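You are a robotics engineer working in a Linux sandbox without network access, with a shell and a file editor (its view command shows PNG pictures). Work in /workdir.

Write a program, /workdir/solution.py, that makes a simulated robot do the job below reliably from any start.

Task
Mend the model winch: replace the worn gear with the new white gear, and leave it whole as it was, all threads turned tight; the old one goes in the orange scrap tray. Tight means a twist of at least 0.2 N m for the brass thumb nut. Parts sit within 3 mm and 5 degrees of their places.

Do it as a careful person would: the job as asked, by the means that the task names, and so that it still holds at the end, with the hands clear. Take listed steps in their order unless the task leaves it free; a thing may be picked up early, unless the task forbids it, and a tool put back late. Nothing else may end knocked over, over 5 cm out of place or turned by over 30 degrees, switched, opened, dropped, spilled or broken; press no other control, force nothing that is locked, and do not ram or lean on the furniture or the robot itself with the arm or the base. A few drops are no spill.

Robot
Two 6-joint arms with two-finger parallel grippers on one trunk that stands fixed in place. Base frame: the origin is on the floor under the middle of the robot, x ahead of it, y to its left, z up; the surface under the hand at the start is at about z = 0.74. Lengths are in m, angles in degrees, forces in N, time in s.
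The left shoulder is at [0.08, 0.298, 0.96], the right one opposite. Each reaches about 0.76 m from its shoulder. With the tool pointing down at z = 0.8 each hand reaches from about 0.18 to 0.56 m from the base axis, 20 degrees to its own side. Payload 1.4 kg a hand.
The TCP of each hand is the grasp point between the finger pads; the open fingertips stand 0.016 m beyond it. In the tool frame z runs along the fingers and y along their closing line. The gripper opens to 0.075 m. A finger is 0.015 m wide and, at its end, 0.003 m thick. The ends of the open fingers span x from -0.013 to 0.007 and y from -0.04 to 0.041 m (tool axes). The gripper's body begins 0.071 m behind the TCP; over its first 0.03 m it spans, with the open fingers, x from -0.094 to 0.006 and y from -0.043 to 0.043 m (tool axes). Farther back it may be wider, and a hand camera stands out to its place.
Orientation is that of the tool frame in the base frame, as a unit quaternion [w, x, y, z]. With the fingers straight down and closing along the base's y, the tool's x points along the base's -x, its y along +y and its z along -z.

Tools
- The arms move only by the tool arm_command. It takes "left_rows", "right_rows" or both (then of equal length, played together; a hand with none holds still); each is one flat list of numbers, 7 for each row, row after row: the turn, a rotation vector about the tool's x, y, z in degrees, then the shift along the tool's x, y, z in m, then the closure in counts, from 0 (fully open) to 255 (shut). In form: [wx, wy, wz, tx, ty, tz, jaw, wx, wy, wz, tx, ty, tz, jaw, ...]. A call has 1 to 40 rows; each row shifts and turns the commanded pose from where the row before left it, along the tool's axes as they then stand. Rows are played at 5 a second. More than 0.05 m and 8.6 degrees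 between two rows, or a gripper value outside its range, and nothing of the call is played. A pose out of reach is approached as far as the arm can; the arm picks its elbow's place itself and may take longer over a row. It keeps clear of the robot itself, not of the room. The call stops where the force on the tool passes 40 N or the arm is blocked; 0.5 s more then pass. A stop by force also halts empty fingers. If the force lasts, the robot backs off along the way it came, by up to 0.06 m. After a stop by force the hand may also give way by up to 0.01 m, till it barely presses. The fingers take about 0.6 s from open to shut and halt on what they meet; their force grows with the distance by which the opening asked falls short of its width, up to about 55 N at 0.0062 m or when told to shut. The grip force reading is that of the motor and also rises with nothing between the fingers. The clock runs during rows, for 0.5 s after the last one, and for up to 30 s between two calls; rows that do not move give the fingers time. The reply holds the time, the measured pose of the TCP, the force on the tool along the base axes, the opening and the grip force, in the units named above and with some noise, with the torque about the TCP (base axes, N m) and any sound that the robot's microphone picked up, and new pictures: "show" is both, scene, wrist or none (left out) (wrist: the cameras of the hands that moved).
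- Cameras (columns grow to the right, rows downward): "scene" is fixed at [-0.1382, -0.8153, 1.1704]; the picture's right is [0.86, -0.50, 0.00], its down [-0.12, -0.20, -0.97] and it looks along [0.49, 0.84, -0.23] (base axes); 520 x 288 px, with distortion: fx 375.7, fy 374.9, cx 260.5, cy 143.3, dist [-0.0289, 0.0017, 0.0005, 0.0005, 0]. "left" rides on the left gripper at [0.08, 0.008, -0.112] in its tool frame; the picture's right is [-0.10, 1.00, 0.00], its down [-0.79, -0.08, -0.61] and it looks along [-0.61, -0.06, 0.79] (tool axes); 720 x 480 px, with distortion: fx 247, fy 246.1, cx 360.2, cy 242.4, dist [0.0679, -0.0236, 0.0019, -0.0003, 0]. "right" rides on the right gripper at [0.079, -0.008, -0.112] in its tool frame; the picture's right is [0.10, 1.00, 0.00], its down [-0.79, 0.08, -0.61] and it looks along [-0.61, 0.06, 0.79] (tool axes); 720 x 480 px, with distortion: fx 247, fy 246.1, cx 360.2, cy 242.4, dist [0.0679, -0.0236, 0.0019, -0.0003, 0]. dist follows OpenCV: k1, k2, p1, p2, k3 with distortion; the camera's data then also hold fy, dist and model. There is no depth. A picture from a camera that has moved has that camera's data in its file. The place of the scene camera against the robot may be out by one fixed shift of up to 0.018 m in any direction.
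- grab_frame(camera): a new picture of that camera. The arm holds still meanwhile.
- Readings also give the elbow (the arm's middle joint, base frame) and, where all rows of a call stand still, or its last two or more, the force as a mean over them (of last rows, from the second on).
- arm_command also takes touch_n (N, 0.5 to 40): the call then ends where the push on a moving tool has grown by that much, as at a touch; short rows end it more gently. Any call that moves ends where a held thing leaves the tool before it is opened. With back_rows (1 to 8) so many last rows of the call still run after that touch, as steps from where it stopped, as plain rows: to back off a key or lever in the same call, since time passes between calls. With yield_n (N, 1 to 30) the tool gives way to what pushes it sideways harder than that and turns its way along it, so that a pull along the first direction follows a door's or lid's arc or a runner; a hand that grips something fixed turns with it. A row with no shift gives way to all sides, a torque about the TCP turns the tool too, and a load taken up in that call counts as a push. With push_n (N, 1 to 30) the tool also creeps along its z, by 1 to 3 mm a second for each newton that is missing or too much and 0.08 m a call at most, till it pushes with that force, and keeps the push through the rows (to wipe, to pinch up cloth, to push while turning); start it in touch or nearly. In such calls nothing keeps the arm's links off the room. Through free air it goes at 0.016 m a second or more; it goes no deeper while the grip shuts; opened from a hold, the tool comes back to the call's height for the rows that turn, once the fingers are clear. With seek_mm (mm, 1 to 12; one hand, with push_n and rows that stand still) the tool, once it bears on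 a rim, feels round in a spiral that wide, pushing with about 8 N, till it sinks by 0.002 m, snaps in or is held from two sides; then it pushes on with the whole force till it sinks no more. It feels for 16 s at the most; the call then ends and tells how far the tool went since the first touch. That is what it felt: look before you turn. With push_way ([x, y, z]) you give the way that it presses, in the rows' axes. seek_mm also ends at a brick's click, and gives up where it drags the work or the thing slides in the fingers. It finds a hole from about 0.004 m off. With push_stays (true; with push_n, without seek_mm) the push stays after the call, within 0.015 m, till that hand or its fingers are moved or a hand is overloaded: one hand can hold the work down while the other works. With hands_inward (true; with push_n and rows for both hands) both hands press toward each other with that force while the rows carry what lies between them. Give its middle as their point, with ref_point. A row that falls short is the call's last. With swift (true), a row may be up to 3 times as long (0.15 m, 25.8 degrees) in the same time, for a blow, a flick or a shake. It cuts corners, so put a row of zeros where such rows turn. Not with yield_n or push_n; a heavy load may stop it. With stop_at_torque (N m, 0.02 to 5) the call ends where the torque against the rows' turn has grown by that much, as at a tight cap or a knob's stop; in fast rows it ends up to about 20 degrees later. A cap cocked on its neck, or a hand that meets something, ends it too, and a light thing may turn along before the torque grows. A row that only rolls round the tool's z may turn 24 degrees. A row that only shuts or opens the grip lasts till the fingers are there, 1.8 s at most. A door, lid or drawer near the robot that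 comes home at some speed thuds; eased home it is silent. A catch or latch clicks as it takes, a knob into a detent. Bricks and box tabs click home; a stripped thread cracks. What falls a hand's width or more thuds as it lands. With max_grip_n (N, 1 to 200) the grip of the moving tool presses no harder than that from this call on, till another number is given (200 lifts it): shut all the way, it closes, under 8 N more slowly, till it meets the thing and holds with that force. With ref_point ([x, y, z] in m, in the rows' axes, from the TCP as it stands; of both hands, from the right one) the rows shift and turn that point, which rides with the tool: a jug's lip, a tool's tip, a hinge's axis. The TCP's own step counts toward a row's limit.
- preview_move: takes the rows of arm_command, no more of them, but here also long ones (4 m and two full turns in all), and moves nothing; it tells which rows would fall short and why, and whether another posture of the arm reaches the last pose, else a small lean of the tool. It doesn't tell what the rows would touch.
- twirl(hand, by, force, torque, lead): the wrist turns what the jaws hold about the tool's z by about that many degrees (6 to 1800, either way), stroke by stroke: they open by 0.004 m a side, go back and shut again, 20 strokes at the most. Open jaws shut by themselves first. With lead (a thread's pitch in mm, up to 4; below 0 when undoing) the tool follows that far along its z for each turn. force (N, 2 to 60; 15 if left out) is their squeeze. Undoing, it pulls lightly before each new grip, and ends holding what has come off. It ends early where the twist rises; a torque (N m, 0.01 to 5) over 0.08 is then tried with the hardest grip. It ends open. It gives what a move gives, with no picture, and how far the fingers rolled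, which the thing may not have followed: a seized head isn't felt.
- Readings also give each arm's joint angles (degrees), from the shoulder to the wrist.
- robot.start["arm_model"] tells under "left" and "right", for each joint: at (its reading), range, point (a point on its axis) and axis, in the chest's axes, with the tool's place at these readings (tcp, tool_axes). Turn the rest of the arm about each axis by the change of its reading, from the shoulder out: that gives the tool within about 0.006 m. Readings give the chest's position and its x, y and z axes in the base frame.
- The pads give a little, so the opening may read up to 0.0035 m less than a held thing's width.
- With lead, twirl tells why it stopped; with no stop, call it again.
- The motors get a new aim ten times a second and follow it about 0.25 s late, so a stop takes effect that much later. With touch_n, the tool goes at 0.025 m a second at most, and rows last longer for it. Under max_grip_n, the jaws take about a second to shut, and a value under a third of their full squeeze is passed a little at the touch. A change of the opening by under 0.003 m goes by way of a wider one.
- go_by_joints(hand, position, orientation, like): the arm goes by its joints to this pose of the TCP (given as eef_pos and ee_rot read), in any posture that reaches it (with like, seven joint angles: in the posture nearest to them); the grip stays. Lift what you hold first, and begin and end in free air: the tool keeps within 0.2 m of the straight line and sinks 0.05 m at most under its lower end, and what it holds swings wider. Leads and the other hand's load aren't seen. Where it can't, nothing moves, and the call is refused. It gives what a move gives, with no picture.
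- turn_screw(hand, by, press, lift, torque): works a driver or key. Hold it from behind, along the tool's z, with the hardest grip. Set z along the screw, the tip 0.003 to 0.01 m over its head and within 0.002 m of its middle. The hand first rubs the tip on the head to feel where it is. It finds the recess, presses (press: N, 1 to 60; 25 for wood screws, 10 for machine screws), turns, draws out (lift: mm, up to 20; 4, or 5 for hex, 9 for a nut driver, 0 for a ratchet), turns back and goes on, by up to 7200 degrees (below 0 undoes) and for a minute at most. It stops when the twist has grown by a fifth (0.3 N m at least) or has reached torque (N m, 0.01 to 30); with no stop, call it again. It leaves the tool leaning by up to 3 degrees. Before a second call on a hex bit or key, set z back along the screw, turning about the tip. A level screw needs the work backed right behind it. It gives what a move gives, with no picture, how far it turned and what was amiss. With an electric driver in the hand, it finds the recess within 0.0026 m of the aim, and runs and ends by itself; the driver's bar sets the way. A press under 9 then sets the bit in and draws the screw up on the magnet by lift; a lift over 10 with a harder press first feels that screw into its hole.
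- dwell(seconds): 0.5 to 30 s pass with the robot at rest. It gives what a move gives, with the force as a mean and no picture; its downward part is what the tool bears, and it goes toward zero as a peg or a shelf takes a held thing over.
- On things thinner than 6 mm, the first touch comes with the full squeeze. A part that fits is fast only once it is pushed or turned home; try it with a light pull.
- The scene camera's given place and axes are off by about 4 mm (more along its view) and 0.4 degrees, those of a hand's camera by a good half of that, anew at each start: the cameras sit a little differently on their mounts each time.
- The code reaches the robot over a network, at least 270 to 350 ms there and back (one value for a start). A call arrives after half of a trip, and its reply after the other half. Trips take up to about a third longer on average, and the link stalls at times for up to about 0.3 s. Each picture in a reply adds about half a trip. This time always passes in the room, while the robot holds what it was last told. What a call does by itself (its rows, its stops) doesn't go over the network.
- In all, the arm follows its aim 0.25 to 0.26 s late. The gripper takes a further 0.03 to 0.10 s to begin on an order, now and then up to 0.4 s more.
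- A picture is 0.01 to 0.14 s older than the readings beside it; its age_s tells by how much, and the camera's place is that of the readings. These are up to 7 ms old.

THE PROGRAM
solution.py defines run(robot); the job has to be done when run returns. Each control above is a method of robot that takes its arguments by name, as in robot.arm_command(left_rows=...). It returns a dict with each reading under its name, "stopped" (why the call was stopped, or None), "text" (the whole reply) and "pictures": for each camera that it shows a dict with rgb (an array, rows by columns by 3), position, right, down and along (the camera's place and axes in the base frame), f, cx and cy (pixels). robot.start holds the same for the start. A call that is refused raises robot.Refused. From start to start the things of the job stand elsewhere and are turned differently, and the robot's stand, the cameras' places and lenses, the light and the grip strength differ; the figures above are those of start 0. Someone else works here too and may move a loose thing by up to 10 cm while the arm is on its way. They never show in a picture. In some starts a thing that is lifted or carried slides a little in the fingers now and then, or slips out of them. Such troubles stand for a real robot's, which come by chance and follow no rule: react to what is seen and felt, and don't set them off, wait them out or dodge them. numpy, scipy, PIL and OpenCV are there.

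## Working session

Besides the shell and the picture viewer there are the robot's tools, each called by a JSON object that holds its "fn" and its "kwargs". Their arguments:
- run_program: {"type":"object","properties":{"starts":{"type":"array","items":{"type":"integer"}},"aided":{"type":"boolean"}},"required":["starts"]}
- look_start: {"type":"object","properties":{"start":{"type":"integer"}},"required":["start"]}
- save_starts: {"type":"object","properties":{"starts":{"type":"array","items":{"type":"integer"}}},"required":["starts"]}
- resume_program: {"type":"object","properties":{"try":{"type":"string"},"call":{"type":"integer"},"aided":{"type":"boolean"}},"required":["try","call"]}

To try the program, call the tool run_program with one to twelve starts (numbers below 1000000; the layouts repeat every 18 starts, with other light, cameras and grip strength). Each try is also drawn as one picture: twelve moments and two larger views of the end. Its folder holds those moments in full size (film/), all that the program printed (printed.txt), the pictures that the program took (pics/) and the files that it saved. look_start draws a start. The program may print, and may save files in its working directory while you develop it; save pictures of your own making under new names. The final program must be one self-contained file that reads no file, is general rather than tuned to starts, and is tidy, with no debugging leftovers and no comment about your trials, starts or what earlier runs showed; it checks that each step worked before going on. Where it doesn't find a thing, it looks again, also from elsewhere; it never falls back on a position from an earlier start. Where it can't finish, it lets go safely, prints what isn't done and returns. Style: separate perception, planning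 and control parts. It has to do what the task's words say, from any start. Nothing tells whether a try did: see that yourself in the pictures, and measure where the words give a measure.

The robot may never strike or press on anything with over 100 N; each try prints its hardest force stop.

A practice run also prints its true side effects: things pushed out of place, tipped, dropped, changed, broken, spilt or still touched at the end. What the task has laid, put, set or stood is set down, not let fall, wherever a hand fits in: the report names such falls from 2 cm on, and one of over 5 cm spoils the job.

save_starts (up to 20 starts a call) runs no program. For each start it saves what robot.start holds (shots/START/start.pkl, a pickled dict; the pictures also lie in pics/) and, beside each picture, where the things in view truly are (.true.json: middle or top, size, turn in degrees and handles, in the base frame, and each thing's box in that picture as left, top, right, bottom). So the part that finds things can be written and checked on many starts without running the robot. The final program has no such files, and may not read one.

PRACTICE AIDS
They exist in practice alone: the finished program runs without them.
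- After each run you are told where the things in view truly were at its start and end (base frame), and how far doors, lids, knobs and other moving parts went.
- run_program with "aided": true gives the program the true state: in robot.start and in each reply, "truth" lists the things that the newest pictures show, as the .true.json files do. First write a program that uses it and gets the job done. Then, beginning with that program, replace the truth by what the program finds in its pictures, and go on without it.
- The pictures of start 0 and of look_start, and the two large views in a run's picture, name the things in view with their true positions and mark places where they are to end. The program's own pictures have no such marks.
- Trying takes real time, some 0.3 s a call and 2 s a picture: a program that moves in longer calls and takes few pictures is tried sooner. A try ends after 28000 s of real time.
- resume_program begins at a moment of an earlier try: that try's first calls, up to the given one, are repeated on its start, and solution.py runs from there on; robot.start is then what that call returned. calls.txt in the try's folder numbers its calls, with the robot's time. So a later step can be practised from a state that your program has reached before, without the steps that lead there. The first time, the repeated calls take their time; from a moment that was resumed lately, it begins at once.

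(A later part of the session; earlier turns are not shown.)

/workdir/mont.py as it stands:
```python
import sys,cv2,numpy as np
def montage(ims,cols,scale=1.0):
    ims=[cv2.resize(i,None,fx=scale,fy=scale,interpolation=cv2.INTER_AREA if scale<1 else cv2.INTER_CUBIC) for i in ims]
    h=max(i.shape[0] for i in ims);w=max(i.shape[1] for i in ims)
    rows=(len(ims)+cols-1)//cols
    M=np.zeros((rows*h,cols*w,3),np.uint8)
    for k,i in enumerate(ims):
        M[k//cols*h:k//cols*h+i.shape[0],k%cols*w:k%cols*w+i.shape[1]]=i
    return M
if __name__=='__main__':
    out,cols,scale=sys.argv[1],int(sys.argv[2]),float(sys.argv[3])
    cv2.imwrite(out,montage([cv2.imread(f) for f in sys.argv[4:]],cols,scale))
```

```bash
cd /workdir; cat src/b_picture.py; cat /tmp/ed.py; cat ov.py t_held.py
```

```text
# ======================================================================================
# Perception: pictures and edge fitting
# ======================================================================================

# Contrasts: weights on log(r, g, b) whose sum is higher on the inner side of an edge,
# and the range of that sum that counts.
GREEN, NOT_GREEN = (-1, 1, 0, -0.2, 0.45), (1, -1, 0, -0.6, 0.1)
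WOOD, PAPER = (1, 0, -1, -0.12, 0.42), (-1, 0, 1, -0.5, 0.1)
BLUE, BROWN, STEEL = (0, -1, 1, -0.4, 0.8), (0.2, -1, 0.2, -9, 9), (0, -1, 1, -0.4, 0.1)
DARK, DULL = (-1 / 3, -1 / 3, -1 / 3, -9, 9), (-1, 0, 0, -9, 9)
WHITE, NOT_WHITE = (0, 0, 1, -9, 9), (0, 0, -1, -9, 9)
RED, NOT_RED, LIT_RED = (1, -1, 0, 0.1, 0.9), (-1, 1, 0, -0.9, -0.1), (1, -0.6, 0, -9, 9)
BRASS, ORANGE = (0.3, 0.7, -1, 0.25, 0.9), (1, 0, -1, 0.4, 1.2)

# Hues as log(r / g) and log(g / b).
HUES = {"wood": (0.13, 0.28), "pale": (-0.03, -0.02), "green": (-0.46, 0.33), "blue": (-0.34, -0.74),
        "orange": (0.59, 0.66), "brass": (0.21, 0.8), "red": (0.85, 0.12)}


class Picture:
    """A picture of a hand camera, with its lens and the readings that came with it."""

    def __init__(self, reply, hand):
        shot = reply["pictures"][hand]
        self.rgb = np.asarray(shot["rgb"], np.float32)
        gripper_grey = np.median(self.rgb[-100:-10, 300:420].reshape(-1, 3), 0) + 1
        self.rgb = self.rgb * (gripper_grey.mean() / gripper_grey)
        self.logs = np.log(self.rgb + 12)
        self.size = np.array(self.rgb.shape[1::-1])
        self.focal = np.array([shot["f"], shot.get("fy", shot["f"])], float)
        self.centre = np.array([shot["cx"], shot["cy"]], float)
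        self.dist = np.array(shot.get("dist", np.zeros(5)), float)
        axes = Rotation.from_matrix(np.array([shot["right"], shot["down"], shot["along"]]).T)
        self.read_camera = pose(shot["position"], axes.as_matrix())
        self.read_tool = read_pose(reply, hand)
        self.gap = reply[hand + "_finger_gap"]
        self.covered = np.zeros(self.rgb.shape[:2], bool)
        self.camera, self.located = None, False

    def project(self, points):
        """Pixels of points that are given in the camera's frame."""
        depth = np.maximum(points[..., 2], 1e-3)
        x, y = points[..., 0] / depth, points[..., 1] / depth
        r2 = np.minimum(x * x + y * y, 3.2)
        k1, k2, p1, p2, k3 = self.dist
        gain = 1 + r2 * (k1 + r2 * (k2 + r2 * k3))
        bent = np.stack([x * gain + 2 * p1 * x * y + p2 * (r2 + 2 * x * x),
                         y * gain + p1 * (r2 + 2 * y * y) + 2 * p2 * x * y], -1)
        return np.clip(bent * self.focal + self.centre, -5000, 5000)

    def pixels(self, points):
        """Pixels of points that are given in the board frame."""
        return self.project(apply(inverse(self.camera), points))

    def shows(self, pixels, border=4):
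        """Which pixels lie in the picture and clear of the gripper."""
        inside = np.all((pixels >= border) & (pixels < self.size - border), -1)
        at = np.clip(np.round(pixels).astype(int), 0, self.size - 1)
        return inside & ~self.covered[at[..., 1], at[..., 0]]

    def colours(self, pixels):
        at = np.clip(pixels, 0, self.size - 1.001)
        low = at.astype(int)
        u, v = low[..., 0], low[..., 1]
        a, b = (at - low)[..., :1], (at - low)[..., 1:]
        return ((1 - b) * ((1 - a) * self.rgb[v, u] + a * self.rgb[v, u + 1])
                + b * ((1 - a) * self.rgb[v + 1, u] + a * self.rgb[v + 1, u + 1]))

    def rise(self, pixels, normals, edges):
        """How much the contrast of each edge is higher just inside these pixels than just outside."""
        levels, contrast = [], edges.contrast
        for side in (-1.2, 1.2):
            at = np.clip(np.round(pixels + side * normals).astype(int), 0, self.size - 1)
            level = (self.logs[at[..., 1], at[..., 0]] * contrast[:, :3]).sum(-1)
            levels.append(np.clip(level, contrast[:, 3], contrast[:, 4]))
        return np.where(edges.either, np.abs(levels[0] - levels[1]), levels[0] - levels[1])

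    def find_edges(self, pixels, normals, edges, reach):
        """Offset along each normal, and strength, of the best edge within reach pixels."""
        half, contrast = 4, edges.contrast
        steps = np.arange(-reach - 3, reach + 3.01, 0.5)
        colours = self.colours(pixels[:, None] + steps[:, None] * normals[:, None])
        profile = np.clip((np.log(colours + 12) * contrast[:, None, :3]).sum(-1), contrast[:, 3:4], contrast[:, 4:])
        middle = np.arange(half + 2, len(steps) - half - 2)
        response = sum(profile[:, middle - k] - profile[:, middle + k] for k in range(1, half + 1))
        response = np.where(edges.either[:, None], np.abs(response), response)
        best = np.argmax(response * (1 - 0.3 * (steps[middle] / reach) ** 2), 1)
        row, at = np.arange(len(pixels)), middle[best]
        inner = (colours[row, at - half] + colours[row, at - half - 1]) / 2
        outer = (colours[row, at + half] + colours[row, at + half + 1]) / 2
        window = colours[row[:, None], at[:, None] + np.arange(-half, half + 1)] - outer[:, None]
        span = inner - outer
        share = np.clip((window * span[:, None]).sum(-1) / ((span ** 2).sum(-1)[:, None] + 1e-6), 0, 1)
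        offset = steps[at - half] + 0.5 * (share.sum(1) - (share[:, 0] + share[:, -1]) / 2)
        return offset, response[row, best] / half


class Edges:
    """Sample points on the outlines of a model, each with its direction and contrast.

    An edge counts from its least contrast on, with either sign if so marked. A fine edge is sought only
    once the model is nearly in place. One with a rounding is the outline of a rod about its line.
    """

    FIELDS = ("point", "along", "outward", "contrast", "least", "rounding", "weight", "fine", "either")

    def __init__(self, **fields):
        self.__dict__.update(fields)

    @classmethod
    def make(cls, point, along, outward, contrast, least, rounding=0.0, weight=1.0, fine=False, either=False):
        n = len(point)
        return cls(point=point, along=np.broadcast_to(along, (n, 3)),
                   outward=np.broadcast_to(outward, (n, 3)), contrast=np.broadcast_to(contrast, (n, 5)),
                   least=np.full(n, least), rounding=np.full(n, rounding),
                   weight=np.full(n, weight), fine=np.full(n, fine), either=np.full(n, either))

    @classmethod
    def line(cls, start, end, outward, contrast, least, step, **more):
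        start, end = np.asarray(start, float), np.asarray(end, float)
        count = max(2, int(np.linalg.norm(end - start) / step) + 1)
        return cls.make(np.linspace(start, end, count), unit(end - start), outward, contrast, least, **more)

    @classmethod
    def ring(cls, centre, radius, contrast, least, count, **more):
        angle = np.linspace(0, 2 * np.pi, count, endpoint=False)
        outward = np.stack([np.cos(angle), np.sin(angle), 0 * angle], 1)
        return cls.make(centre + radius * outward, np.cross(Z, outward), outward, contrast, least, **more)

    @classmethod
    def teeth(cls, height, root, tip, count, contrast, least):
        """The outline of a toothed wheel's upper face: roots, flanks and tips."""
        parts = []
        for phase, radius, slant in ((-0.24, (root + tip) / 2, -73), (0, tip, 0), (0.24, (root + tip) / 2, 73), (0.5, root, 0)):
            angle = (np.arange(count) + phase) * 2 * np.pi / count
            radial = np.stack([np.cos(angle), np.sin(angle), 0 * angle], 1)
            outward = radial @ turn(Z, slant).T
            parts.append(cls.make(radius * radial + height * Z, np.cross(Z, outward), outward, contrast, least))
        return cls.join(parts)

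    @classmethod
    def join(cls, parts):
        return cls(**{f: np.concatenate([getattr(p, f) for p in parts]) for f in cls.FIELDS})

    def only(self, chosen):
        return Edges(**{f: getattr(self, f)[chosen] for f in self.FIELDS})

    def moved(self, by):
        moved = self.only(slice(None))
        moved.point = apply(by, self.point)
        moved.along, moved.outward = self.along @ by[:3, :3].T, self.outward @ by[:3, :3].T
        return moved

    def seen(self, picture, in_camera):
        """Outline points in the model, their pixels, and outward normals in the picture."""
        side = unit(np.cross(self.along, self.point - inverse(in_camera)[:3, 3]))
        side *= np.sign((side * self.outward).sum(1))[:, None]
        points = self.point + self.rounding[:, None] * side
        pixels = picture.project(apply(in_camera, points))
        tangent = unit(picture.project(apply(in_camera, points + 1e-4 * self.along)) - pixels)
        normals = np.stack([-tangent[:, 1], tangent[:, 0]], 1)
        beside = picture.project(apply(in_camera, points + 1e-4 * side)) - pixels
        return points, pixels, normals * np.sign((normals * beside).sum(1))[:, None]


class Solid:
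    """An upright prism with rounded corners that hides what lies behind it."""

    def __init__(self, centre, half, radius, bottom, top, frame=None):
        self.half, self.radius = np.broadcast_to(half, 2), radius
        self.bottom, self.top = bottom, top
        self.frame = (np.eye(4) if frame is None else frame) @ pose((*centre, 0))

    def moved(self, by):
        return Solid((0, 0), self.half, self.radius, self.bottom, self.top, by @ self.frame)

    def corners(self, margin=0.0):
        angle = np.arange(0.5, 12) * np.pi / 6
        ways = np.stack([np.cos(angle), np.sin(angle)], 1)
        rim = np.sign(ways) * self.half + ways * (self.radius + margin)
        return apply(self.frame, [(*xy, z) for xy in rim for z in (self.bottom, self.top)])

    def distance(self, points):
        points = apply(inverse(self.frame), points)
        aside = np.linalg.norm(np.maximum(np.abs(points[:, :2]) - self.half, 0), axis=1) - self.radius
        return np.maximum(aside, np.maximum(points[:, 2] - self.top, self.bottom - points[:, 2]))

    def hides(self, points, eye, margin=1.2 * MM):
        into = inverse(self.frame)
        points = apply(into, points)
        ray = apply(into, eye) - points
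        rise = np.maximum(ray[:, 2], 1e-6)
        enter = np.clip((self.bottom - margin - points[:, 2]) / rise, 0, 1)
        leave = np.clip((self.top + margin - points[:, 2]) / rise, 0, 1)
        shares = enter[:, None] + (leave - enter)[:, None] * np.linspace(0, 1, 11)
        beyond = np.abs(points[:, None, :2] + shares[..., None] * ray[:, None, :2]) - self.half
        crossed = (np.linalg.norm(np.maximum(beyond, 0), axis=-1) < self.radius + margin).any(1)
        return crossed & (leave > enter) & (points[:, 2] < self.top - 0.2 * MM)


def in_sight(points, eye, solids):
    clear = np.ones(len(points), bool)
    for solid in solids:
        clear &= ~solid.hides(points, eye)
    return clear


def upright_outline(eye, centre, half, bottom, top, contrast, least, step, inset, rounding=0.0, **more):
    """The four sides (+x, -x, +y, -y) of a box's silhouette as seen from the eye."""
    sides = []
    for outward, along, depth, length in ((X, Y, *half), (-X, Y, *half), (Y, X, *half[::-1]), (-Y, X, *half[::-1])):
        middle = np.array([*centre, 0.0])
        facing = (eye - middle) @ outward > depth
        middle += outward * (depth - rounding) + Z * (bottom + rounding if facing else top - rounding)
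        sides.append(Edges.line(middle - along * (length - inset), middle + along * (length - inset),
                                outward + Z * (-0.5 if facing else 0.5), contrast, least, step,
                                rounding=rounding, **more))
    return sides


class Fit:
    """A model's pose in the camera's frame, and how well the picture bears it out."""

    def __init__(self, in_camera, expected, matched):
        self.in_camera, self.expected, self.matched = in_camera, expected, matched
        self.share = matched / max(expected, 1)


def nudged(p, step):
    return p @ pose(step[3:], Rotation.from_rotvec(step[:3]).as_matrix())


def search_edges(picture, model, guesses, shifts):
    """Of all guesses (poses in the camera's frame) with all shifts, the one that suits the picture best."""
    best, best_score = guesses[0], -np.inf
    for guess in guesses:
        edges = model(inverse(guess)[:3, 3])
        points, _, normals = edges.seen(picture, guess)
        pixels = picture.project(apply(guess, points + shifts[:, None]))
        rise = np.clip(picture.rise(pixels, normals, edges) / edges.least, -1, 2.5)
        scores = (rise * edges.weight * picture.shows(pixels)).sum(1)
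        if scores.max() > best_score:
            best, best_score = guess @ pose(shifts[scores.argmax()]), scores.max()
    return best


def fit_edges(picture, model, guess, doubt, reaches):
    """Move a model from the guess until its edges lie on those of the picture.

    model(eye) gives the edges that can be seen from a place in the model's frame;
    doubt is how far the guess may be out: three turns in degrees, three shifts in m.
    """
    doubt = np.r_[np.radians(doubt[:3]), doubt[3:]]
    step, fit = np.zeros(6), Fit(guess, 0, 0)
    for reach in reaches:
        current = nudged(guess, step)
        edges = model(inverse(current)[:3, 3])
        edges = edges.only(~edges.fine | (reach <= 3))
        points, pixels, normals = edges.seen(picture, current)
        shown = picture.shows(pixels)
        edges, points, pixels, normals = edges.only(shown), points[shown], pixels[shown], normals[shown]
        if len(points) < 6:
            return Fit(current, 0, 0)
        offset, strength = picture.find_edges(pixels, normals, edges, reach)
        found = pixels + offset[:, None] * normals
        weight = edges.weight * (strength > edges.least) * picture.shows(found)

        def misses(at):
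            return ((picture.project(apply(nudged(guess, at), points)) - found) * normals).sum(1)

        slopes = np.stack([misses(step + 1e-6 * e) - misses(step) for e in np.eye(6)], 1) / 1e-6
        base, start = misses(step), step
        for scale in np.geomspace(reach / 2, max(0.4, reach / 6), 5):
            miss = base + slopes @ (step - start)
            trust = weight / (1 + (miss / scale) ** 2) / max(0.7, reach / 4) ** 2
            normal = slopes.T @ (slopes * trust[:, None]) + np.diag(1 / doubt ** 2)
            step = step - np.linalg.solve(normal, slopes.T @ (trust * miss) + step / doubt ** 2)
        matched = int(((np.abs(misses(step)) < 0.9) & (weight > 0)).sum())
        fit = Fit(nudged(guess, step), len(points), matched)
    return fit


# ======================================================================================
# Perception: the gripper in its own picture
# ======================================================================================

TIP = 16 * MM
FINGER_LINES = (((7, 2.55, 13), (7, 6.28, -8), (0, 1, 0), 2.3),
                ((7, 8.64, -16), (7, 20.78, -45), (0, 1, 0), 3.4),
                ((-10.42, 0, 10), (-25.9, 0, -12), (-1, -0.3, 0.5), 3.7),
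                ((2, 0.06, 16), (-4, 0.06, 16), (0, -1, 0.5), 1.9),
                ((5.94, 0.6, 16), (5.94, 1.6, 16), (0.5, 0, 1), 0.3))
FINGER_HULL = np.array([(7, 0, 16), (7, 3, 16), (-7, 0, 16), (7, 8, -12), (7, 25, -50),
                        (7, 25, -65), (-45, 0, -40)]) * MM


def finger_edges(gap):
    return Edges.join([Edges.line((np.array(a) * MM + Y * gap / 2) * (1, side, 1),
                                  (np.array(b) * MM + Y * gap / 2) * (1, side, 1),
                                  np.array(outward, float) * (1, side, 1), DARK, 0.3, step * MM)
                       for a, b, outward, step in FINGER_LINES for side in (-1, 1)])


def find_mount(picture):
    """The camera's true pose on the tool, from the outline of the open fingers."""
    tool_in_camera = inverse(picture.read_camera) @ picture.read_tool
    edges = finger_edges(picture.gap)
    span = np.arange(-9, 9.1) * MM
    guess = search_edges(picture, lambda eye: edges, [tool_in_camera], grid(span, span, span))
    fit = fit_edges(picture, lambda eye: edges, guess, [0.01] * 3 + [3 * MM] * 3, (3, 2, 2))
    return inverse(fit.in_camera), fit.share


def cover_gripper(picture, mount):
    """Mark the pixels that show the gripper itself."""
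    mask = np.zeros(picture.covered.shape, np.uint8)
    into = inverse(mount)
    for side in (-1, 1):
        corners = picture.project(apply(into, (FINGER_HULL + Y * picture.gap / 2) * (1, side, 1)))
        cv2.fillConvexPoly(mask, cv2.convexHull(np.round(corners).astype(np.int32)), 1)
    rack = picture.project(apply(into, np.array([(7, -45, -60), (7, 45, -60)]) * MM))
    mask[int(rack[:, 1].min()):] = 1
    picture.covered = cv2.dilate(mask, np.ones((7, 7), np.uint8)) > 0


def sub(f,a,b,n=1):
    f='/workdir/src/'+f;s=open(f).read();assert s.count(a)>=1,(f,a);open(f,'w').write(s.replace(a,b) if n==0 else s.replace(a,b,n))
def between(f,a,b,new):
    f='/workdir/src/'+f;s=open(f).read();i=s.index(a);j=s.index(b,i+1) if b else len(s);open(f,'w').write(s[:i]+new+s[j:])
import sys,glob
exec(''.join(open(f).read() for f in sorted(glob.glob('/workdir/src/[a-g]_*.py'))+['/workdir/src/dev_log.py']))
from mont import montage
_L={}
def looks(folder):
    if folder not in _L: _L.clear();_L[folder]=load('/workdir/runs/'+folder)
    return [n for n in _L[folder][1] if n[1]=='look']
def pic(folder,c):
    n=[n for n in looks(folder) if n[0]>=c][0];log=_L[folder][0]
    r=unpack({**next(log[i][2] for i in range(n[0],-1,-1) if 'left_ee_rot' in log[i][2]),**log[n[0]][2]});p=Picture(r,n[4]);p.mount=n[3];p.tool=n[2];p.camera=n[2]@n[3];cover_gripper(p,n[3]);p.reply=r;p.n=n[0];p.hand=n[4]
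    p.scene=Scene();p.scene.housing=n[6];p.part=None;p.grip=n[8]
    for q in p.scene.parts:
        q.place,q.mounted=n[5][q.name]
        if q.name==n[7]: p.part=q
    return p
def view(p,centre,half=15,s=12,plane='top',gain=1.0):
    """rectified view: plane 'top' (level) or 'side' (vertical plane through centre facing the camera)"""
    g=(np.arange(-half*s,half*s)+.5)/s*MM;c=np.array(centre)*MM
    if plane=='top': u,v=-Y,-X
    else:
        d=c-p.camera[:3,3];d[2]=0;d=unit(d);u,v=np.cross(d,Z),-Z
    P=c+g[None,:,None]*u+g[:,None,None]*v;px=p.pixels(P).astype(np.float32)
    im=cv2.remap(p.rgb,px[...,0],px[...,1],cv2.INTER_LANCZOS4);im=np.clip(255*(np.clip(im,0,255)/255*gain)**.75,0,255).astype(np.uint8)[...,::-1].copy()
    def draw(pts,col=(0,255,0)):
        pts=np.array(pts)*MM;e=p.camera[:3,3];n=np.cross(u,v);t=((c-e)@n)/((pts-e)@n);q=e+(pts-e)*t[:,None]-c
        for a in np.stack([q@u,q@v],1)/MM*s+half*s: cv2.circle(im,(int(a[0]),int(a[1])),1,col,-1)
    cv2.putText(im,str(p.n),(2,12),0,.4,(0,255,255))
    return im,draw
def ring(x,y,z,r,n=24): return [(x+r*np.cos(a),y+r*np.sin(a),z) for a in np.linspace(0,2*np.pi,n,endpoint=False)]
def overlay(p,part,place,half=55,s=5):
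    """crop about the part, with the model's edges: green matched, red not"""
    ic=inverse(p.camera)@place;e=part.edges(inverse(ic)[:3,3]);pts,px,nm=e.seen(p,ic);sh=p.shows(px)
    off,st=p.find_edges(px,nm,e,2);c=p.pixels(apply(place,Z*part.height/2));g=(np.arange(-half*s,half*s)+.5)/s
    mx,my=np.meshgrid(c[0]-g,c[1]-g);im=cv2.remap(p.rgb,mx.astype(np.float32),my.astype(np.float32),cv2.INTER_LANCZOS4)
    im=np.clip(255*(np.clip(im,0,255)/255)**.7,0,255).astype(np.uint8)[...,::-1].copy()
    for q,n,o,t,l,v in zip(px,nm,off,st,e.least,sh):
        if v:
            a=(c-q+half)*s;b=(c-q-o*n+half)*s
            if t>l: cv2.line(im,tuple(a.astype(int).tolist()),tuple(b.astype(int).tolist()),(0,255,255))
            cv2.circle(im,tuple(a.astype(int).tolist()),1,(0,255,0) if t>l and abs(o)<.9 else (0,0,255),-1)
    cv2.putText(im,str(p.n),(2,12),0,.4,(0,255,255));return im
def whole(p,camera=None,s=2,extra=None):
    """whole picture, upright, with the locating model's edges"""
    cam=p.camera if camera is None else camera;ic=inverse(cam);eye=cam[:3,3];sc=p.scene
    e=Edges.join([housing_edges(eye).moved(sc.housing),board_edges(eye)]);e=e.only(in_sight(e.point,eye,sc.standing()))
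    if extra is not None: e=Edges.join([e,extra])
    pts,px,nm=e.seen(p,ic);sh=p.shows(px);off,st=p.find_edges(px,nm,e,2)
    im=cv2.resize(np.clip(p.rgb,0,255).astype(np.uint8)[...,::-1],None,fx=s,fy=s,interpolation=cv2.INTER_CUBIC)
    for q,o,t,l,v in zip(px,off,st,e.least,sh):
        if v: cv2.circle(im,tuple(((q+.5)*s).astype(int).tolist()),2,(0,255,0) if t>l and abs(o)<.9 else (0,0,255),-1)
    im=im[::-1,::-1].copy();cv2.putText(im,str(p.n),(2,12),0,.4,(0,255,255));return im
exec(open('/workdir/ov.py').read())
# re-measure a part in logged pictures: t_held.py folder partindex call0 call1
_fe=fit_edges;L=[]
def fit_edges(*a):
    f=_fe(*a);L.append('%d/%d'%(f.matched,f.expected));return f
TN={'first thumb nut':'brass thumb nut','second thumb nut':'brass thumb nut','drum':'winch drum','scrap tray':'orange scrap tray'}
def tru(p,part,F):
    O=[np.array([t['centre'][0]+.04,t['centre'][1],.753]) for r in _L[F][0][:60] for t in r[2].get('truth') or [] if t['name']=='winch repair board' and 'centre' in t]
    c=[(np.array(t['centre'])-O[0]-part.height/2*Z,t) for t in p.reply.get('truth') or [] if t['name']==TN.get(part.name,part.name) and 'centre' in t]
    if not c: return None,None
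    return min(c,key=lambda c:np.linalg.norm(c[0]-part.place[:3,3]))
if __name__=='__main__':
  F=sys.argv[1];grip=None;ims=[]
  for c in [n[0] for n in looks(F) if int(sys.argv[3])<=n[0]<=int(sys.argv[4])]:
    p=pic(F,c);part=p.scene.parts[int(sys.argv[2])];L.clear()
    if p.part is part:
        place=measure_held(p,part,p.tool@inverse(grip),p.tool);grip=inverse(place)@p.tool;part.place=place;k='held'
    else:
        k=p.scene.measure(p,part);grip=inverse(part.place)@p.tool
    t,T=tru(p,part,F);ctr=apply(part.place,Z*part.height/2)-Z*part.height/2
    print(c,k,L,(ctr*1e3).round(1),'t%.1f'%tilt_of(part.place),'' if t is None else 'err %s t%d'%(((ctr-t)*1e3).round(1),T['tilt']))
    ims.append(overlay(p,part,part.place,48,3))
  cv2.imwrite('v/a.png',montage(ims[:15],5,1))
```

```bash
cd /workdir; ls runs/019_start0 runs/018_start0; cat runs/019_start0/printed.txt | head -120; tail -60 solution.py
```

```text
runs/018_start0:
calls.txt
film
film.png
pics
printed.txt
solution.py

runs/019_start0:
calls.txt
film
film.png
pics
printed.txt
solution.py
grip roll -12.9 M [-0.03, 0.05, -0.06] gap 0.0242 53.2 [] [('thum', 81.0), ('hous', -90.0)]
0 roll -13.9 M [-0.02, 0.17, 0.07] gap 0.0242 53.1 [] 
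1 roll -16.5 M [-0.04, 0.0, 0.12] gap 0.0242 52.8 [] 
2 roll -18.9 M [0.07, -0.07, 0.16] gap 0.0242 52.9 [] 
3 roll -21.6 M [0.02, 0.24, 0.19] gap 0.0242 53.8 [] 
4 roll -24.0 M [0.1, 0.07, 0.22] gap 0.0242 53.4 [] [('thum', 69.0), ('hous', -90.0)]
5 roll -26.5 M [-0.04, 0.21, 0.27] gap 0.0242 53.2 [] 
6 roll -29.0 M [-0.13, 0.14, 0.3] gap 0.0242 53.2 [] 
7 roll -31.5 M [-0.07, 0.15, 0.35] gap 0.0243 53.3 [] 
8 roll -33.8 M [-0.1, 0.22, 0.37] gap 0.0243 53.6 [] 
9 roll -36.5 M [0.12, -0.29, 0.46] gap 0.0243 53.3 [] [('thum', 56.0), ('hous', -90.0)]
10 roll -39.0 M [-0.09, 0.11, 0.48] gap 0.0243 53.4 [] 
11 roll -41.4 M [0.05, 0.16, 0.54] gap 0.0243 54.1 [] 
12 roll -44.0 M [0.0, -0.18, 0.53] gap 0.0243 54.0 [] 
13 roll -46.6 M [-0.07, 0.17, 0.65] gap 0.0246 54.0 [] 
14 roll -49.2 M [-0.13, 0.06, 0.64] gap 0.0246 54.3 [] [('thum', 45.0), ('hous', -90.0)]
15 roll -51.7 M [-0.09, 0.17, 0.7] gap 0.0246 55.1 [] 
16 roll -54.4 M [-0.06, -0.16, 0.73] gap 0.0247 54.7 [] 
17 roll -57.5 M [-0.04, -0.15, 0.66] gap 0.0245 54.8 [] 
18 roll -60.9 M [-0.06, -0.06, 0.57] gap 0.0246 55.4 [] 
19 roll -64.3 M [-0.02, -0.05, 0.55] gap 0.025 55.4 [] [('thum', 40.0), ('hous', -90.0)]
20 roll -67.7 M [-0.11, 0.0, 0.49] gap 0.025 54.9 [] 
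21 roll -70.8 M [-0.11, 0.19, 0.43] gap 0.0249 54.8 [] 
22 roll -74.3 M [-0.07, -0.04, 0.39] gap 0.0245 54.6 [] 
23 roll -77.4 M [-0.09, -0.02, 0.31] gap 0.0244 54.7 [] 
24 roll -80.2 M [0.0, -0.06, 0.34] gap 0.0244 53.6 [] [('thum', 39.0), ('hous', -90.0)]
25 roll -82.5 M [-0.16, 0.17, 0.49] gap 0.0245 53.9 [] 
26 roll -84.7 M [0.07, 0.22, 0.66] gap 0.0243 53.9 [] 
27 roll -87.3 M [-0.11, 0.1, 0.67] gap 0.0244 55.1 [] 
28 roll -90.5 M [-0.15, 0.13, 0.63] gap 0.0247 55.0 [] 
29 roll -93.9 M [-0.08, 0.14, 0.61] gap 0.0249 55.3 [] [('thum', 37.0), ('hous', -90.0)]
import numpy as np
np.set_printoptions(precision=2,suppress=True,linewidth=200)
def run(robot):
    def go(label,deg,show=False,**k):
        rows=[0,0,deg,0,0,0,255]+[0,0,0,0,0,0,255]*2
        r=robot.arm_command(left_rows=[float(x) for x in rows],**({'show':'wrist'} if show else {}),**k)
        ex=[l for l in r['text'].split('\n') if l.strip() and not l.startswith(('left_','right_','chest','time_s','left joints','right joints')) and 'picture' not in l]
        T=[(t['name'][6:10],t['yaw']) for t in r.get('truth') or [] if t['name'] in('brass thumb nut','winch housing') and 'centre' in t and t['centre'][1]>.1] if show else ''
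        print(label,'roll',r['left_joint angles'][-1],'M',r['left_ft_torque'],'gap',r['left_finger_gap'],r['left_grip_force'],ex,T)
    go('grip',0,True,max_grip_n=200)
    for i in range(30): go(i,3,i%5==4)
```

```bash
cd /workdir; grep -n "STEP" runs/017_start0/trace.txt; awk '$1>=395 && $1<=475' runs/017_start0/trace.txt | cut -c1-200 | grep -v "= align" | head -90
```

```text
1:0 0s STEP 0 g white gear
7:3 10s STEP 1 g scrap tray
13:4 14s STEP 2 take_off_nut first thumb nut
89:86 175s STEP 3 take_off_nut second thumb nut
180:184 404s STEP 4 lay_aside bearing bar
210:206 437s STEP 5 lay_aside drum
238:229 478s STEP 6 scrap worn gear
273:256 525s STEP 7 fit white gear
312:291 585s STEP 8 fit drum
348:327 648s STEP 9 fit bearing bar
381:357 689s STEP 10 put_on_nut first thumb nut
469:446 882s STEP 11 put_on_nut second thumb nut
396 743s look l (0.9 61.0 101.6) y105 t0 gap 44.4 F[-0.6, 0.5, -0.2] M-0.03 fit 207/240  jump 0.9mm 0.2d
396 743s = measure True first  (0.1 61.8 80.2) y-0.2 t0.0 true(0 62 80 y89 t0) 59/79
397 750s = stroke True turns 0.64 rise 5.5 l (0.2 62.3 98.8) y-124 t0 gap 24.8 F[-0.2, -0.6, 2.8] M0.04
400 755s look l (-0.4 62.0 99.2) y105 t0 gap 44.6 F[2.4, -0.9, -0.2] M0.02 fit 202/239  jump 1.0mm 0.2d
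400 755s = measure True first  (0.2 61.9 79.7) y-0.2 t0.0 true(0 62 80 y-140 t0) 60/79
401 763s = stroke True turns 1.27 rise 5.1 l (-0.9 61.8 102.5) y-125 t0 gap 25.2 F[2.5, -3.1, 3.0] M0.07
404 768s look l (0.3 61.1 99.2) y105 t0 gap 45.4 F[0.6, 0.0, -0.5] M0.01 fit 199/240  jump 0.8mm 0.1d
404 768s = measure True first  (0.2 61.9 78.9) y-0.2 t0.0 true(0 62 79 y-10 t0) 61/79
405 775s = stroke True turns 1.91 rise 4.2 l (-0.1 62.6 100.1) y-125 t0 gap 25.2 F[0.7, -0.5, 2.2] M0.02
408 780s look l (-0.2 60.6 98.9) y105 t0 gap 45.0 F[-1.1, 0.4, 0.7] M-0.02 fit 205/240  jump 1.0mm 0.2d
408 780s = measure True first  (0.1 61.9 78.3) y-0.1 t0.0 true(0 62 79 y124 t0) 63/79
409 787s = stroke True turns 2.55 rise 3.7 l (-0.7 61.2 99.3) y-125 t0 gap 24.6 F[0.3, -0.9, 4.8] M0.05
412 792s look l (0.2 62.5 98.3) y106 t0 gap 45.0 F[1.5, 0.4, -0.2] M-0.02 fit 203/234  jump 1.2mm 0.2d
412 792s = measure True first  (0.1 61.9 77.6) y-0.1 t0.0 true(0 62 78 y-108 t0) 59/80
413 799s = stroke True turns 3.19 rise 2.9 l (-1.0 62.1 99.2) y-125 t0 gap 25.3 F[-1.2, 0.1, 1.9] M0.03
416 803s look l (0.1 61.0 98.2) y105 t0 gap 45.1 F[-0.3, 0.1, 0.0] M0.01 fit 211/240  jump 0.3mm 0.1d
416 803s = measure True first  (0.0 61.9 76.8) y-0.0 t0.0 true(0 62 77 y23 t0) 62/79
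417 810s = stroke True turns 3.83 rise 2.2 l (-0.1 62.5 100.6) y-125 t0 gap 25.2 F[1.7, -1.2, 2.7] M0.05
424 819s look l (0.3 59.6 96.6) y105 t0 gap 45.0 F[0.3, -1.2, 0.2] M0.04 fit 211/238  jump 2.2mm 0.2d
424 819s = measure True first  (0.1 62.0 76.3) y-0.0 t0.0 true(0 62 77 y157 t0) 62/79
425 826s = stroke True turns 4.46 rise 1.7 l (-0.1 61.4 95.9) y-125 t0 gap 25.2 F[1.9, -1.1, 1.7] M0.04
427 829s look l (0.6 62.1 96.7) y105 t0 gap 45.1 F[-1.9, -0.1, -0.6] M-0.05 fit 206/236  jump 0.6mm 0.2d
427 829s = measure True first  (0.0 62.0 75.7) y-0.0 t0.0 true(0 62 76 y-74 t0) 64/79
428 836s = stroke True turns 5.10 rise 1.1 l (-1.1 61.3 98.9) y-124 t0 gap 25.2 F[-0.6, -0.9, 3.2] M0.00
435 845s look l (-0.6 61.1 94.2) y105 t0 gap 45.3 F[0.5, 0.3, 0.0] M0.00 fit 208/236  jump 0.3mm 0.3d
435 845s = measure True first  (0.1 62.2 75.1) y-0.1 t0.0 true(0 62 75 y58 t0) 64/79
436 852s = stroke True turns 5.74 rise 0.4 l (-0.7 61.9 95.2) y-124 t0 gap 24.8 F[0.9, -0.4, 2.6] M0.04
439 857s look l (0.6 62.2 95.3) y105 t0 gap 45.0 F[1.1, -0.1, -0.7] M0.00 fit 202/234  jump 1.9mm 0.3d
439 857s = measure True first  (0.0 62.1 74.5) y-0.0 t0.0 true(0 62 75 y-170 t0) 61/79
440 863s REPLY l (-0.8 60.5 95.4) y-25 t1 gap 24.6 F[0.8, -0.4, 0.6] M-0.05 stopped in row 12 (left hand): the torque grew by the amount asked; the commanded pose is now the measured one
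440 863s = stroke False turns 6.10 rise 0.1 l (-0.8 60.5 95.4) y-25 t1 gap 24.6 F[0.8, -0.4, 0.6] M-0.05
444 868s look l (-0.5 59.5 95.0) y105 t0 gap 44.9 F[-0.1, -0.9, 0.5] M0.05 fit 212/239  jump 2.2mm 0.3d
444 868s = measure True first  (0.0 62.2 74.1) y-0.0 t0.0 true(0 62 74 y81 t0) 62/79
445 880s REPLY l (0.5 57.5 95.8) y83 t1 gap 24.4 F[0.7, 0.9, 1.4] M-0.03 stopped in row 27 (left hand): the torque grew by the amount asked; the commanded pose is now the measured one
445 880s = stroke False turns 6.16 rise -0.0 l (0.5 57.5 95.8) y83 t1 gap 24.4 F[0.7, 0.9, 1.4] M-0.03
446 882s STEP 11 put_on_nut second thumb nut
446 882s take second thumb nut
446 882s  travel left (-127.7 -117.0 20.5) y-40 t16
448 890s   look l (-128.8 -118.1 63.0) y-40 t16 gap 45.4 F[-1.1, 0.5, 0.9] M0.00 fit 98/135  jump 1.1mm 0.1d
448 890s  = measure True second (-123.6 -119.8 0.0) y-19.9 t0.0 true(-123 -120 0 y140 t0) 62/81
452 894s  look l (-127.5 -116.6 35.6) y-40 t17 gap 45.4 F[-1.6, 0.6, 0.3] M0.02 fit 90/112  jump 0.6mm 0.7d
452 894s  = measure True second (-124.1 -119.3 0.0) y-19.9 t0.0 true(-123 -120 0 y140 t0) 61/80
455 896s  look l (-127.7 -116.5 20.2) y-40 t16 gap 45.4 F[0.7, -0.2, -0.1] M-0.01 fit 88/105  jump 0.4mm 0.1d
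455 896s  = measure True second (-124.0 -119.2 0.0) y-19.9 t0.0 true(-123 -120 0 y140 t0) 54/80
457 900s  look l (-127.1 -116.9 19.7) y-40 t16 gap 25.2 F[-1.3, 0.7, 2.1] M0.04 fit 85/106  jump 0.5mm 0.2d
457 900s  = measure True second (-124.2 -119.4 0.0) y-19.9 t0.0 true(-123 -120 0 y140 t0) 40/52
460 903s  look l (-127.7 -116.6 31.7) y-40 t15 gap 25.2 F[2.1, -2.6, -1.7] M-0.05 fit 91/116  jump 1.4mm 0.2d second (-124.9 -118.9 12.0) y-19.9 t0.5 true(-123 -120 12 y140 t0) 35/52 33/51
460 903s thread second thumb nut
460 903s  travel left (-4.1 -60.6 99.7) y-20 t16
462 908s   look l (-6.1 -63.9 121.9) y-21 t16 gap 25.2 F[-1.5, -0.6, -1.1] M0.00 fit 113/115  jump 3.4mm 0.4d second (-2.3 -65.2 102.2) y-0.7 t0.4 true(0 -66 101 y159 t1) 44/52 47/55
465 910s  look l (-3.8 -60.7 114.3) y-20 t16 gap 25.2 F[-0.5, -1.1, -0.7] M0.03 fit 111/114  jump 0.5mm 0.1d second (-0.2 -61.9 94.6) y-0.3 t0.2 true(2 -62 93 y160 t1) 45/52 47/55
465 910s  feel_onto_pins (-0.6 -61.9 80.0)
466 911s   look l (-5.1 -59.8 112.1) y-20 t16 gap 25.2 F[-2.2, 1.8, -0.2] M0.00 fit 115/118  jump 0.3mm 0.3d second (-1.5 -61.0 92.4) y-0.3 t0.3 true(1 -61 91 y160 t0) 45/52 48/55
467 913s   look l (-5.3 -59.1 108.3) y-20 t16 gap 25.2 F[4.1, -1.2, 0.3] M0.01 fit 116/119  jump 1.1mm 0.3d second (-1.8 -60.4 88.6) y-0.3 t0.2 true(1 -61 87 y160 t0) 42/52 47/55
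468 914s   look l (-5.2 -59.1 108.2) y-20 t16 gap 25.2 F[-0.1, -0.4, 0.0] M-0.02 fit 116/119  jump 1.5mm 0.1d second (-1.7 -60.4 88.5) y-0.3 t0.3 true(1 -61 87 y160 t0) 42/52 48/55
469 915s   look l (-2.9 -60.3 110.0) y-20 t16 gap 25.2 F[-0.7, 0.8, -0.3] M-0.03 fit 108/111  jump 0.2mm 0.1d second (0.7 -61.7 90.4) y-0.3 t0.2 true(3 -62 89 y160 t1) 43/52 47/55
470 916s   look l (-3.0 -60.3 109.9) y-20 t16 gap 25.2 F[0.8, 0.5, -0.8] M0.00 fit 109/112  jump 0.6mm 0.1d second (0.7 -61.7 90.2) y-0.3 t0.2 true(3 -62 89 y160 t1) 43/52 47/55
471 918s   look l (-3.2 -60.0 109.4) y-20 t16 gap 25.2 F[0.5, -0.5, 0.0] M-0.01 fit 108/112  jump 0.9mm 0.1d second (0.5 -61.3 89.8) y-0.3 t0.2 true(3 -62 89 y160 t1) 44/52 47/55
472 919s   look l (-4.1 -59.7 107.4) y-20 t16 gap 25.2 F[-2.3, 1.9, 0.2] M0.01 fit 114/116  jump 0.7mm 0.2d second (-0.5 -61.0 87.7) y-0.0 t0.1 true(2 -61 87 y160 t1) 41/52 47/55
473 920s   look l (-4.0 -59.7 107.4) y-20 t16 gap 25.2 F[-0.6, 0.2, 0.2] M0.00 fit 113/116  jump 0.4mm 0.2d second (-0.4 -61.0 87.7) y-0.0 t0.1 true(2 -61 87 y160 t1) 42/52 47/55
474 922s   look l (-4.3 -60.1 107.4) y-20 t16 gap 25.2 F[0.0, 0.0, 0.3] M0.00 fit 114/116  jump 0.3mm 0.0d second (-0.6 -61.3 87.7) y-0.0 t0.1 true(2 -62 87 y160 t1) 41/52 46/55
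475 923s   look l (-4.5 -60.4 107.4) y-20 t16 gap 25.2 F[0.4, -0.3, 0.6] M0.03 fit 114/117  jump 0.5mm 0.1d second (-0.9 -61.7 87.8) y-0.4 t0.1 true(1 -62 87 y160 t1) 41/52 48/55
```

```bash
cd /workdir; awk '$1>=90 && $1<=104' runs/017_start13/trace.txt | cut -c1-260; echo; grep -n "STEP\|travel\|__init__\|TROUBLE" runs/017_start4/trace.txt | cut -c1-150
```

```text
91 215s   look r (-4.2 -62.8 136.0) y-85 t0 gap 45.1 F[2.6, 2.0, -0.5] M0.00 fit 187/206  jump 1.7mm 0.3d
94 218s  look r (0.4 -60.2 109.6) y-85 t0 gap 45.1 F[-1.0, 0.2, 0.3] M-0.03 fit 172/188  jump 1.2mm 0.3d
94 218s  = measure True second (-0.3 -61.8 74.5) y0.1 t0.0 true(0 -62 74 y-90 t0) 60/80
94 218s  = align [1.19 1.64 0.5 ] of [2.  2.5 3. ]
94 218s = __init__ right tilt 0 275..505
97 221s look r (-0.7 -61.2 92.8) y-85 t0 gap 45.1 F[0.0, 0.0, 0.1] M0.00 fit 162/173  jump 0.5mm 0.2d
97 221s = measure True second (-0.3 -61.8 74.7) y0.2 t0.0 true(0 -62 74 y-90 t0) 56/80
97 221s = align [0.6  1.34 0.33] of [1.8 2.1 3. ]
98 225s REPLY r (17.8 -49.6 95.9) y25 t6 gap 0.1 F[0.3, 0.5, 0.2] M-0.01 stopped in row 11 (right hand): the held thing left the tool; the commanded pose is now the measured one
98 225s TROUBLE the fingers slid off the second thumb nut
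98 225s free_hands 
99 226s __init__ second thumb nut 1
99 226s  travel right (-0.3 -60.8 94.2) y-85 t0
103 235s   look r (-3.5 -62.8 114.3) y-84 t2 gap 45.2 F[0.6, 0.1, 0.6] M-0.02 fit 181/188  jump 1.5mm 0.4d

1:0 0s STEP 0 g white gear
3:0 0s  travel left (-92.4 -71.4 97.0) y-30 t15
7:2 9s STEP 1 g scrap tray
9:2 9s  travel right (9.0 -200.9 96.9) y26 t30
13:4 22s STEP 2 take_off_nut first thumb nut
14:4 22s __init__ first thumb nut 1
15:4 22s  travel left (0.2 67.2 94.5) y-90 t16
22:13 40s = __init__ left tilt 16 270..425
95:103 246s  travel left (-5.9 64.0 100.7) y-10 t16
107:117 264s  travel left (-40.0 129.1 19.6) y10 t15
117:126 279s STEP 3 take_off_nut second thumb nut
118:126 279s __init__ second thumb nut 1
119:126 279s  travel left (-0.4 -51.8 94.2) y-90 t32
126:135 294s = __init__ left tilt 32 270..400
201:226 485s  travel left (-7.0 -57.8 100.9) y-30 t24
213:250 514s  TROUBLE the second thumb nut does not come off
215:250 514s __init__ second thumb nut 1
216:250 514s  travel left (-1.4 -52.1 99.7) y-85 t32
221:256 522s = __init__ left tilt 32 275..395
230:265 538s  travel left (-7.6 -59.5 101.2) y-20 t24
242:280 557s  travel left (-72.1 -130.9 19.9) y-40 t24
256:288 571s STEP 4 lay_aside bearing bar
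258:288 571s  travel left (-0.5 7.5 84.6) y-90 t24
270:303 592s  travel left (-89.4 173.5 19.2) y-90 t24
282:313 608s STEP 5 lay_aside drum
284:313 608s  travel left (-3.1 -9.2 52.1) y-70 t24
296:327 629s  travel left (-140.3 -149.4 26.7) y-40 t24
312:337 648s STEP 6 scrap worn gear
314:337 648s  travel left (-12.3 16.7 53.1) y0 t40
328:355 673s  travel left (10.3 -196.2 33.7) y-40 t40
348:365 693s STEP 7 fit white gear
350:365 693s  travel left (-93.9 -71.2 30.1) y-31 t24
363:380 713s  travel left (-3.1 23.0 53.8) y-70 t24
383:399 750s STEP 8 fit drum
385:399 750s  travel left (-140.4 -149.0 28.1) y-41 t24
398:413 770s  travel left (-3.6 -8.7 50.5) y-69 t24
426:437 825s STEP 9 fit bearing bar
428:437 825s  travel left (-88.0 176.6 18.6) y-90 t24
441:451 844s  travel left (-0.6 8.4 85.6) y-90 t24
458:466 867s STEP 10 put_on_nut first thumb nut
460:466 867s  travel left (-39.0 129.2 20.5) y10 t16
473:484 890s  travel left (-4.9 63.2 101.9) y-10 t16
493:502 925s __init__ first thumb nut -1
494:502 925s  travel left (-2.9 57.2 99.9) y65 t16
499:506 931s = __init__ left tilt 16 425..270
560:580 1154s STEP 11 put_on_nut second thumb nut
562:580 1154s  travel left (-75.2 -129.5 20.6) y-40 t24
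566:583 1160s  travel right (-0.3 -122.7 19.6) y70 t40
585:617 1209s  travel right (-8.2 -74.2 101.3) y38 t56
605:634 1250s  TROUBLE the second thumb nut hangs on its pins
608:634 1250s   travel right (-67.4 -141.6 21.3) y69 t56
623:644 1270s  travel left (-72.8 -126.7 20.6) y-30 t24
638:663 1302s  travel left (-7.7 -59.2 99.9) y-20 t24
666:689 1351s __init__ second thumb nut -1
667:689 1351s  travel left (-8.3 -67.2 100.0) y35 t32
672:694 1358s = __init__ left tilt 32 395..275
```

```bash
cd /workdir; cat > /tmp/st.py <<'E'
import re,glob,collections,numpy as np
S=collections.defaultdict(list)
for f in glob.glob('runs/017_*/trace.txt'):
    for l in open(f):
        m=re.search(r'look .* jump \S+ \S+ (\w+).*? (\d+)/(\d+) (\d+)/(\d+)$',l)
        if m:
            a,b,c,d=map(int,m.groups()[1:]);S[m[1]].append((a/max(b,1),c/max(d,1),c>1.25*a+3,f[5:-10],l.split()[0],a,b,c,d))
for k,v in S.items():
    print(k,len(v),np.percentile([x[0] for x in v],[0,5,50,95]).round(2),np.percentile([x[1] for x in v],[0,5,50,95]).round(2),[x[3:] for x in v if x[2]])
E
python3 /tmp/st.py; grep -c UNLOCATED runs/017_*/trace.txt
```

```text
first 90 [0.57 0.73 0.8  1.  ] [0.64 0.75 0.84 0.96] []
second 116 [0.43 0.49 0.8  0.89] [0.39 0.53 0.8  0.89] [('017_start4', '617', 24, 51, 45, 64)]
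bearin 98 [0.6  0.61 0.76 0.94] [0.61 0.65 0.77 0.97] []
drum 108 [0.37 0.62 0.84 0.96] [0.43 0.64 0.9  0.98] [('017_start13', '239', 54, 71, 71, 73)]
worn 28 [0.19 0.31 0.66 0.84] [0.22 0.26 0.66 0.83] []
white 73 [0.51 0.55 0.83 0.97] [0.53 0.56 0.84 0.97] []
runs/017_start0/trace.txt:0
runs/017_start11/trace.txt:12
runs/017_start13/trace.txt:11
runs/017_start17/trace.txt:0
runs/017_start4/trace.txt:24
```

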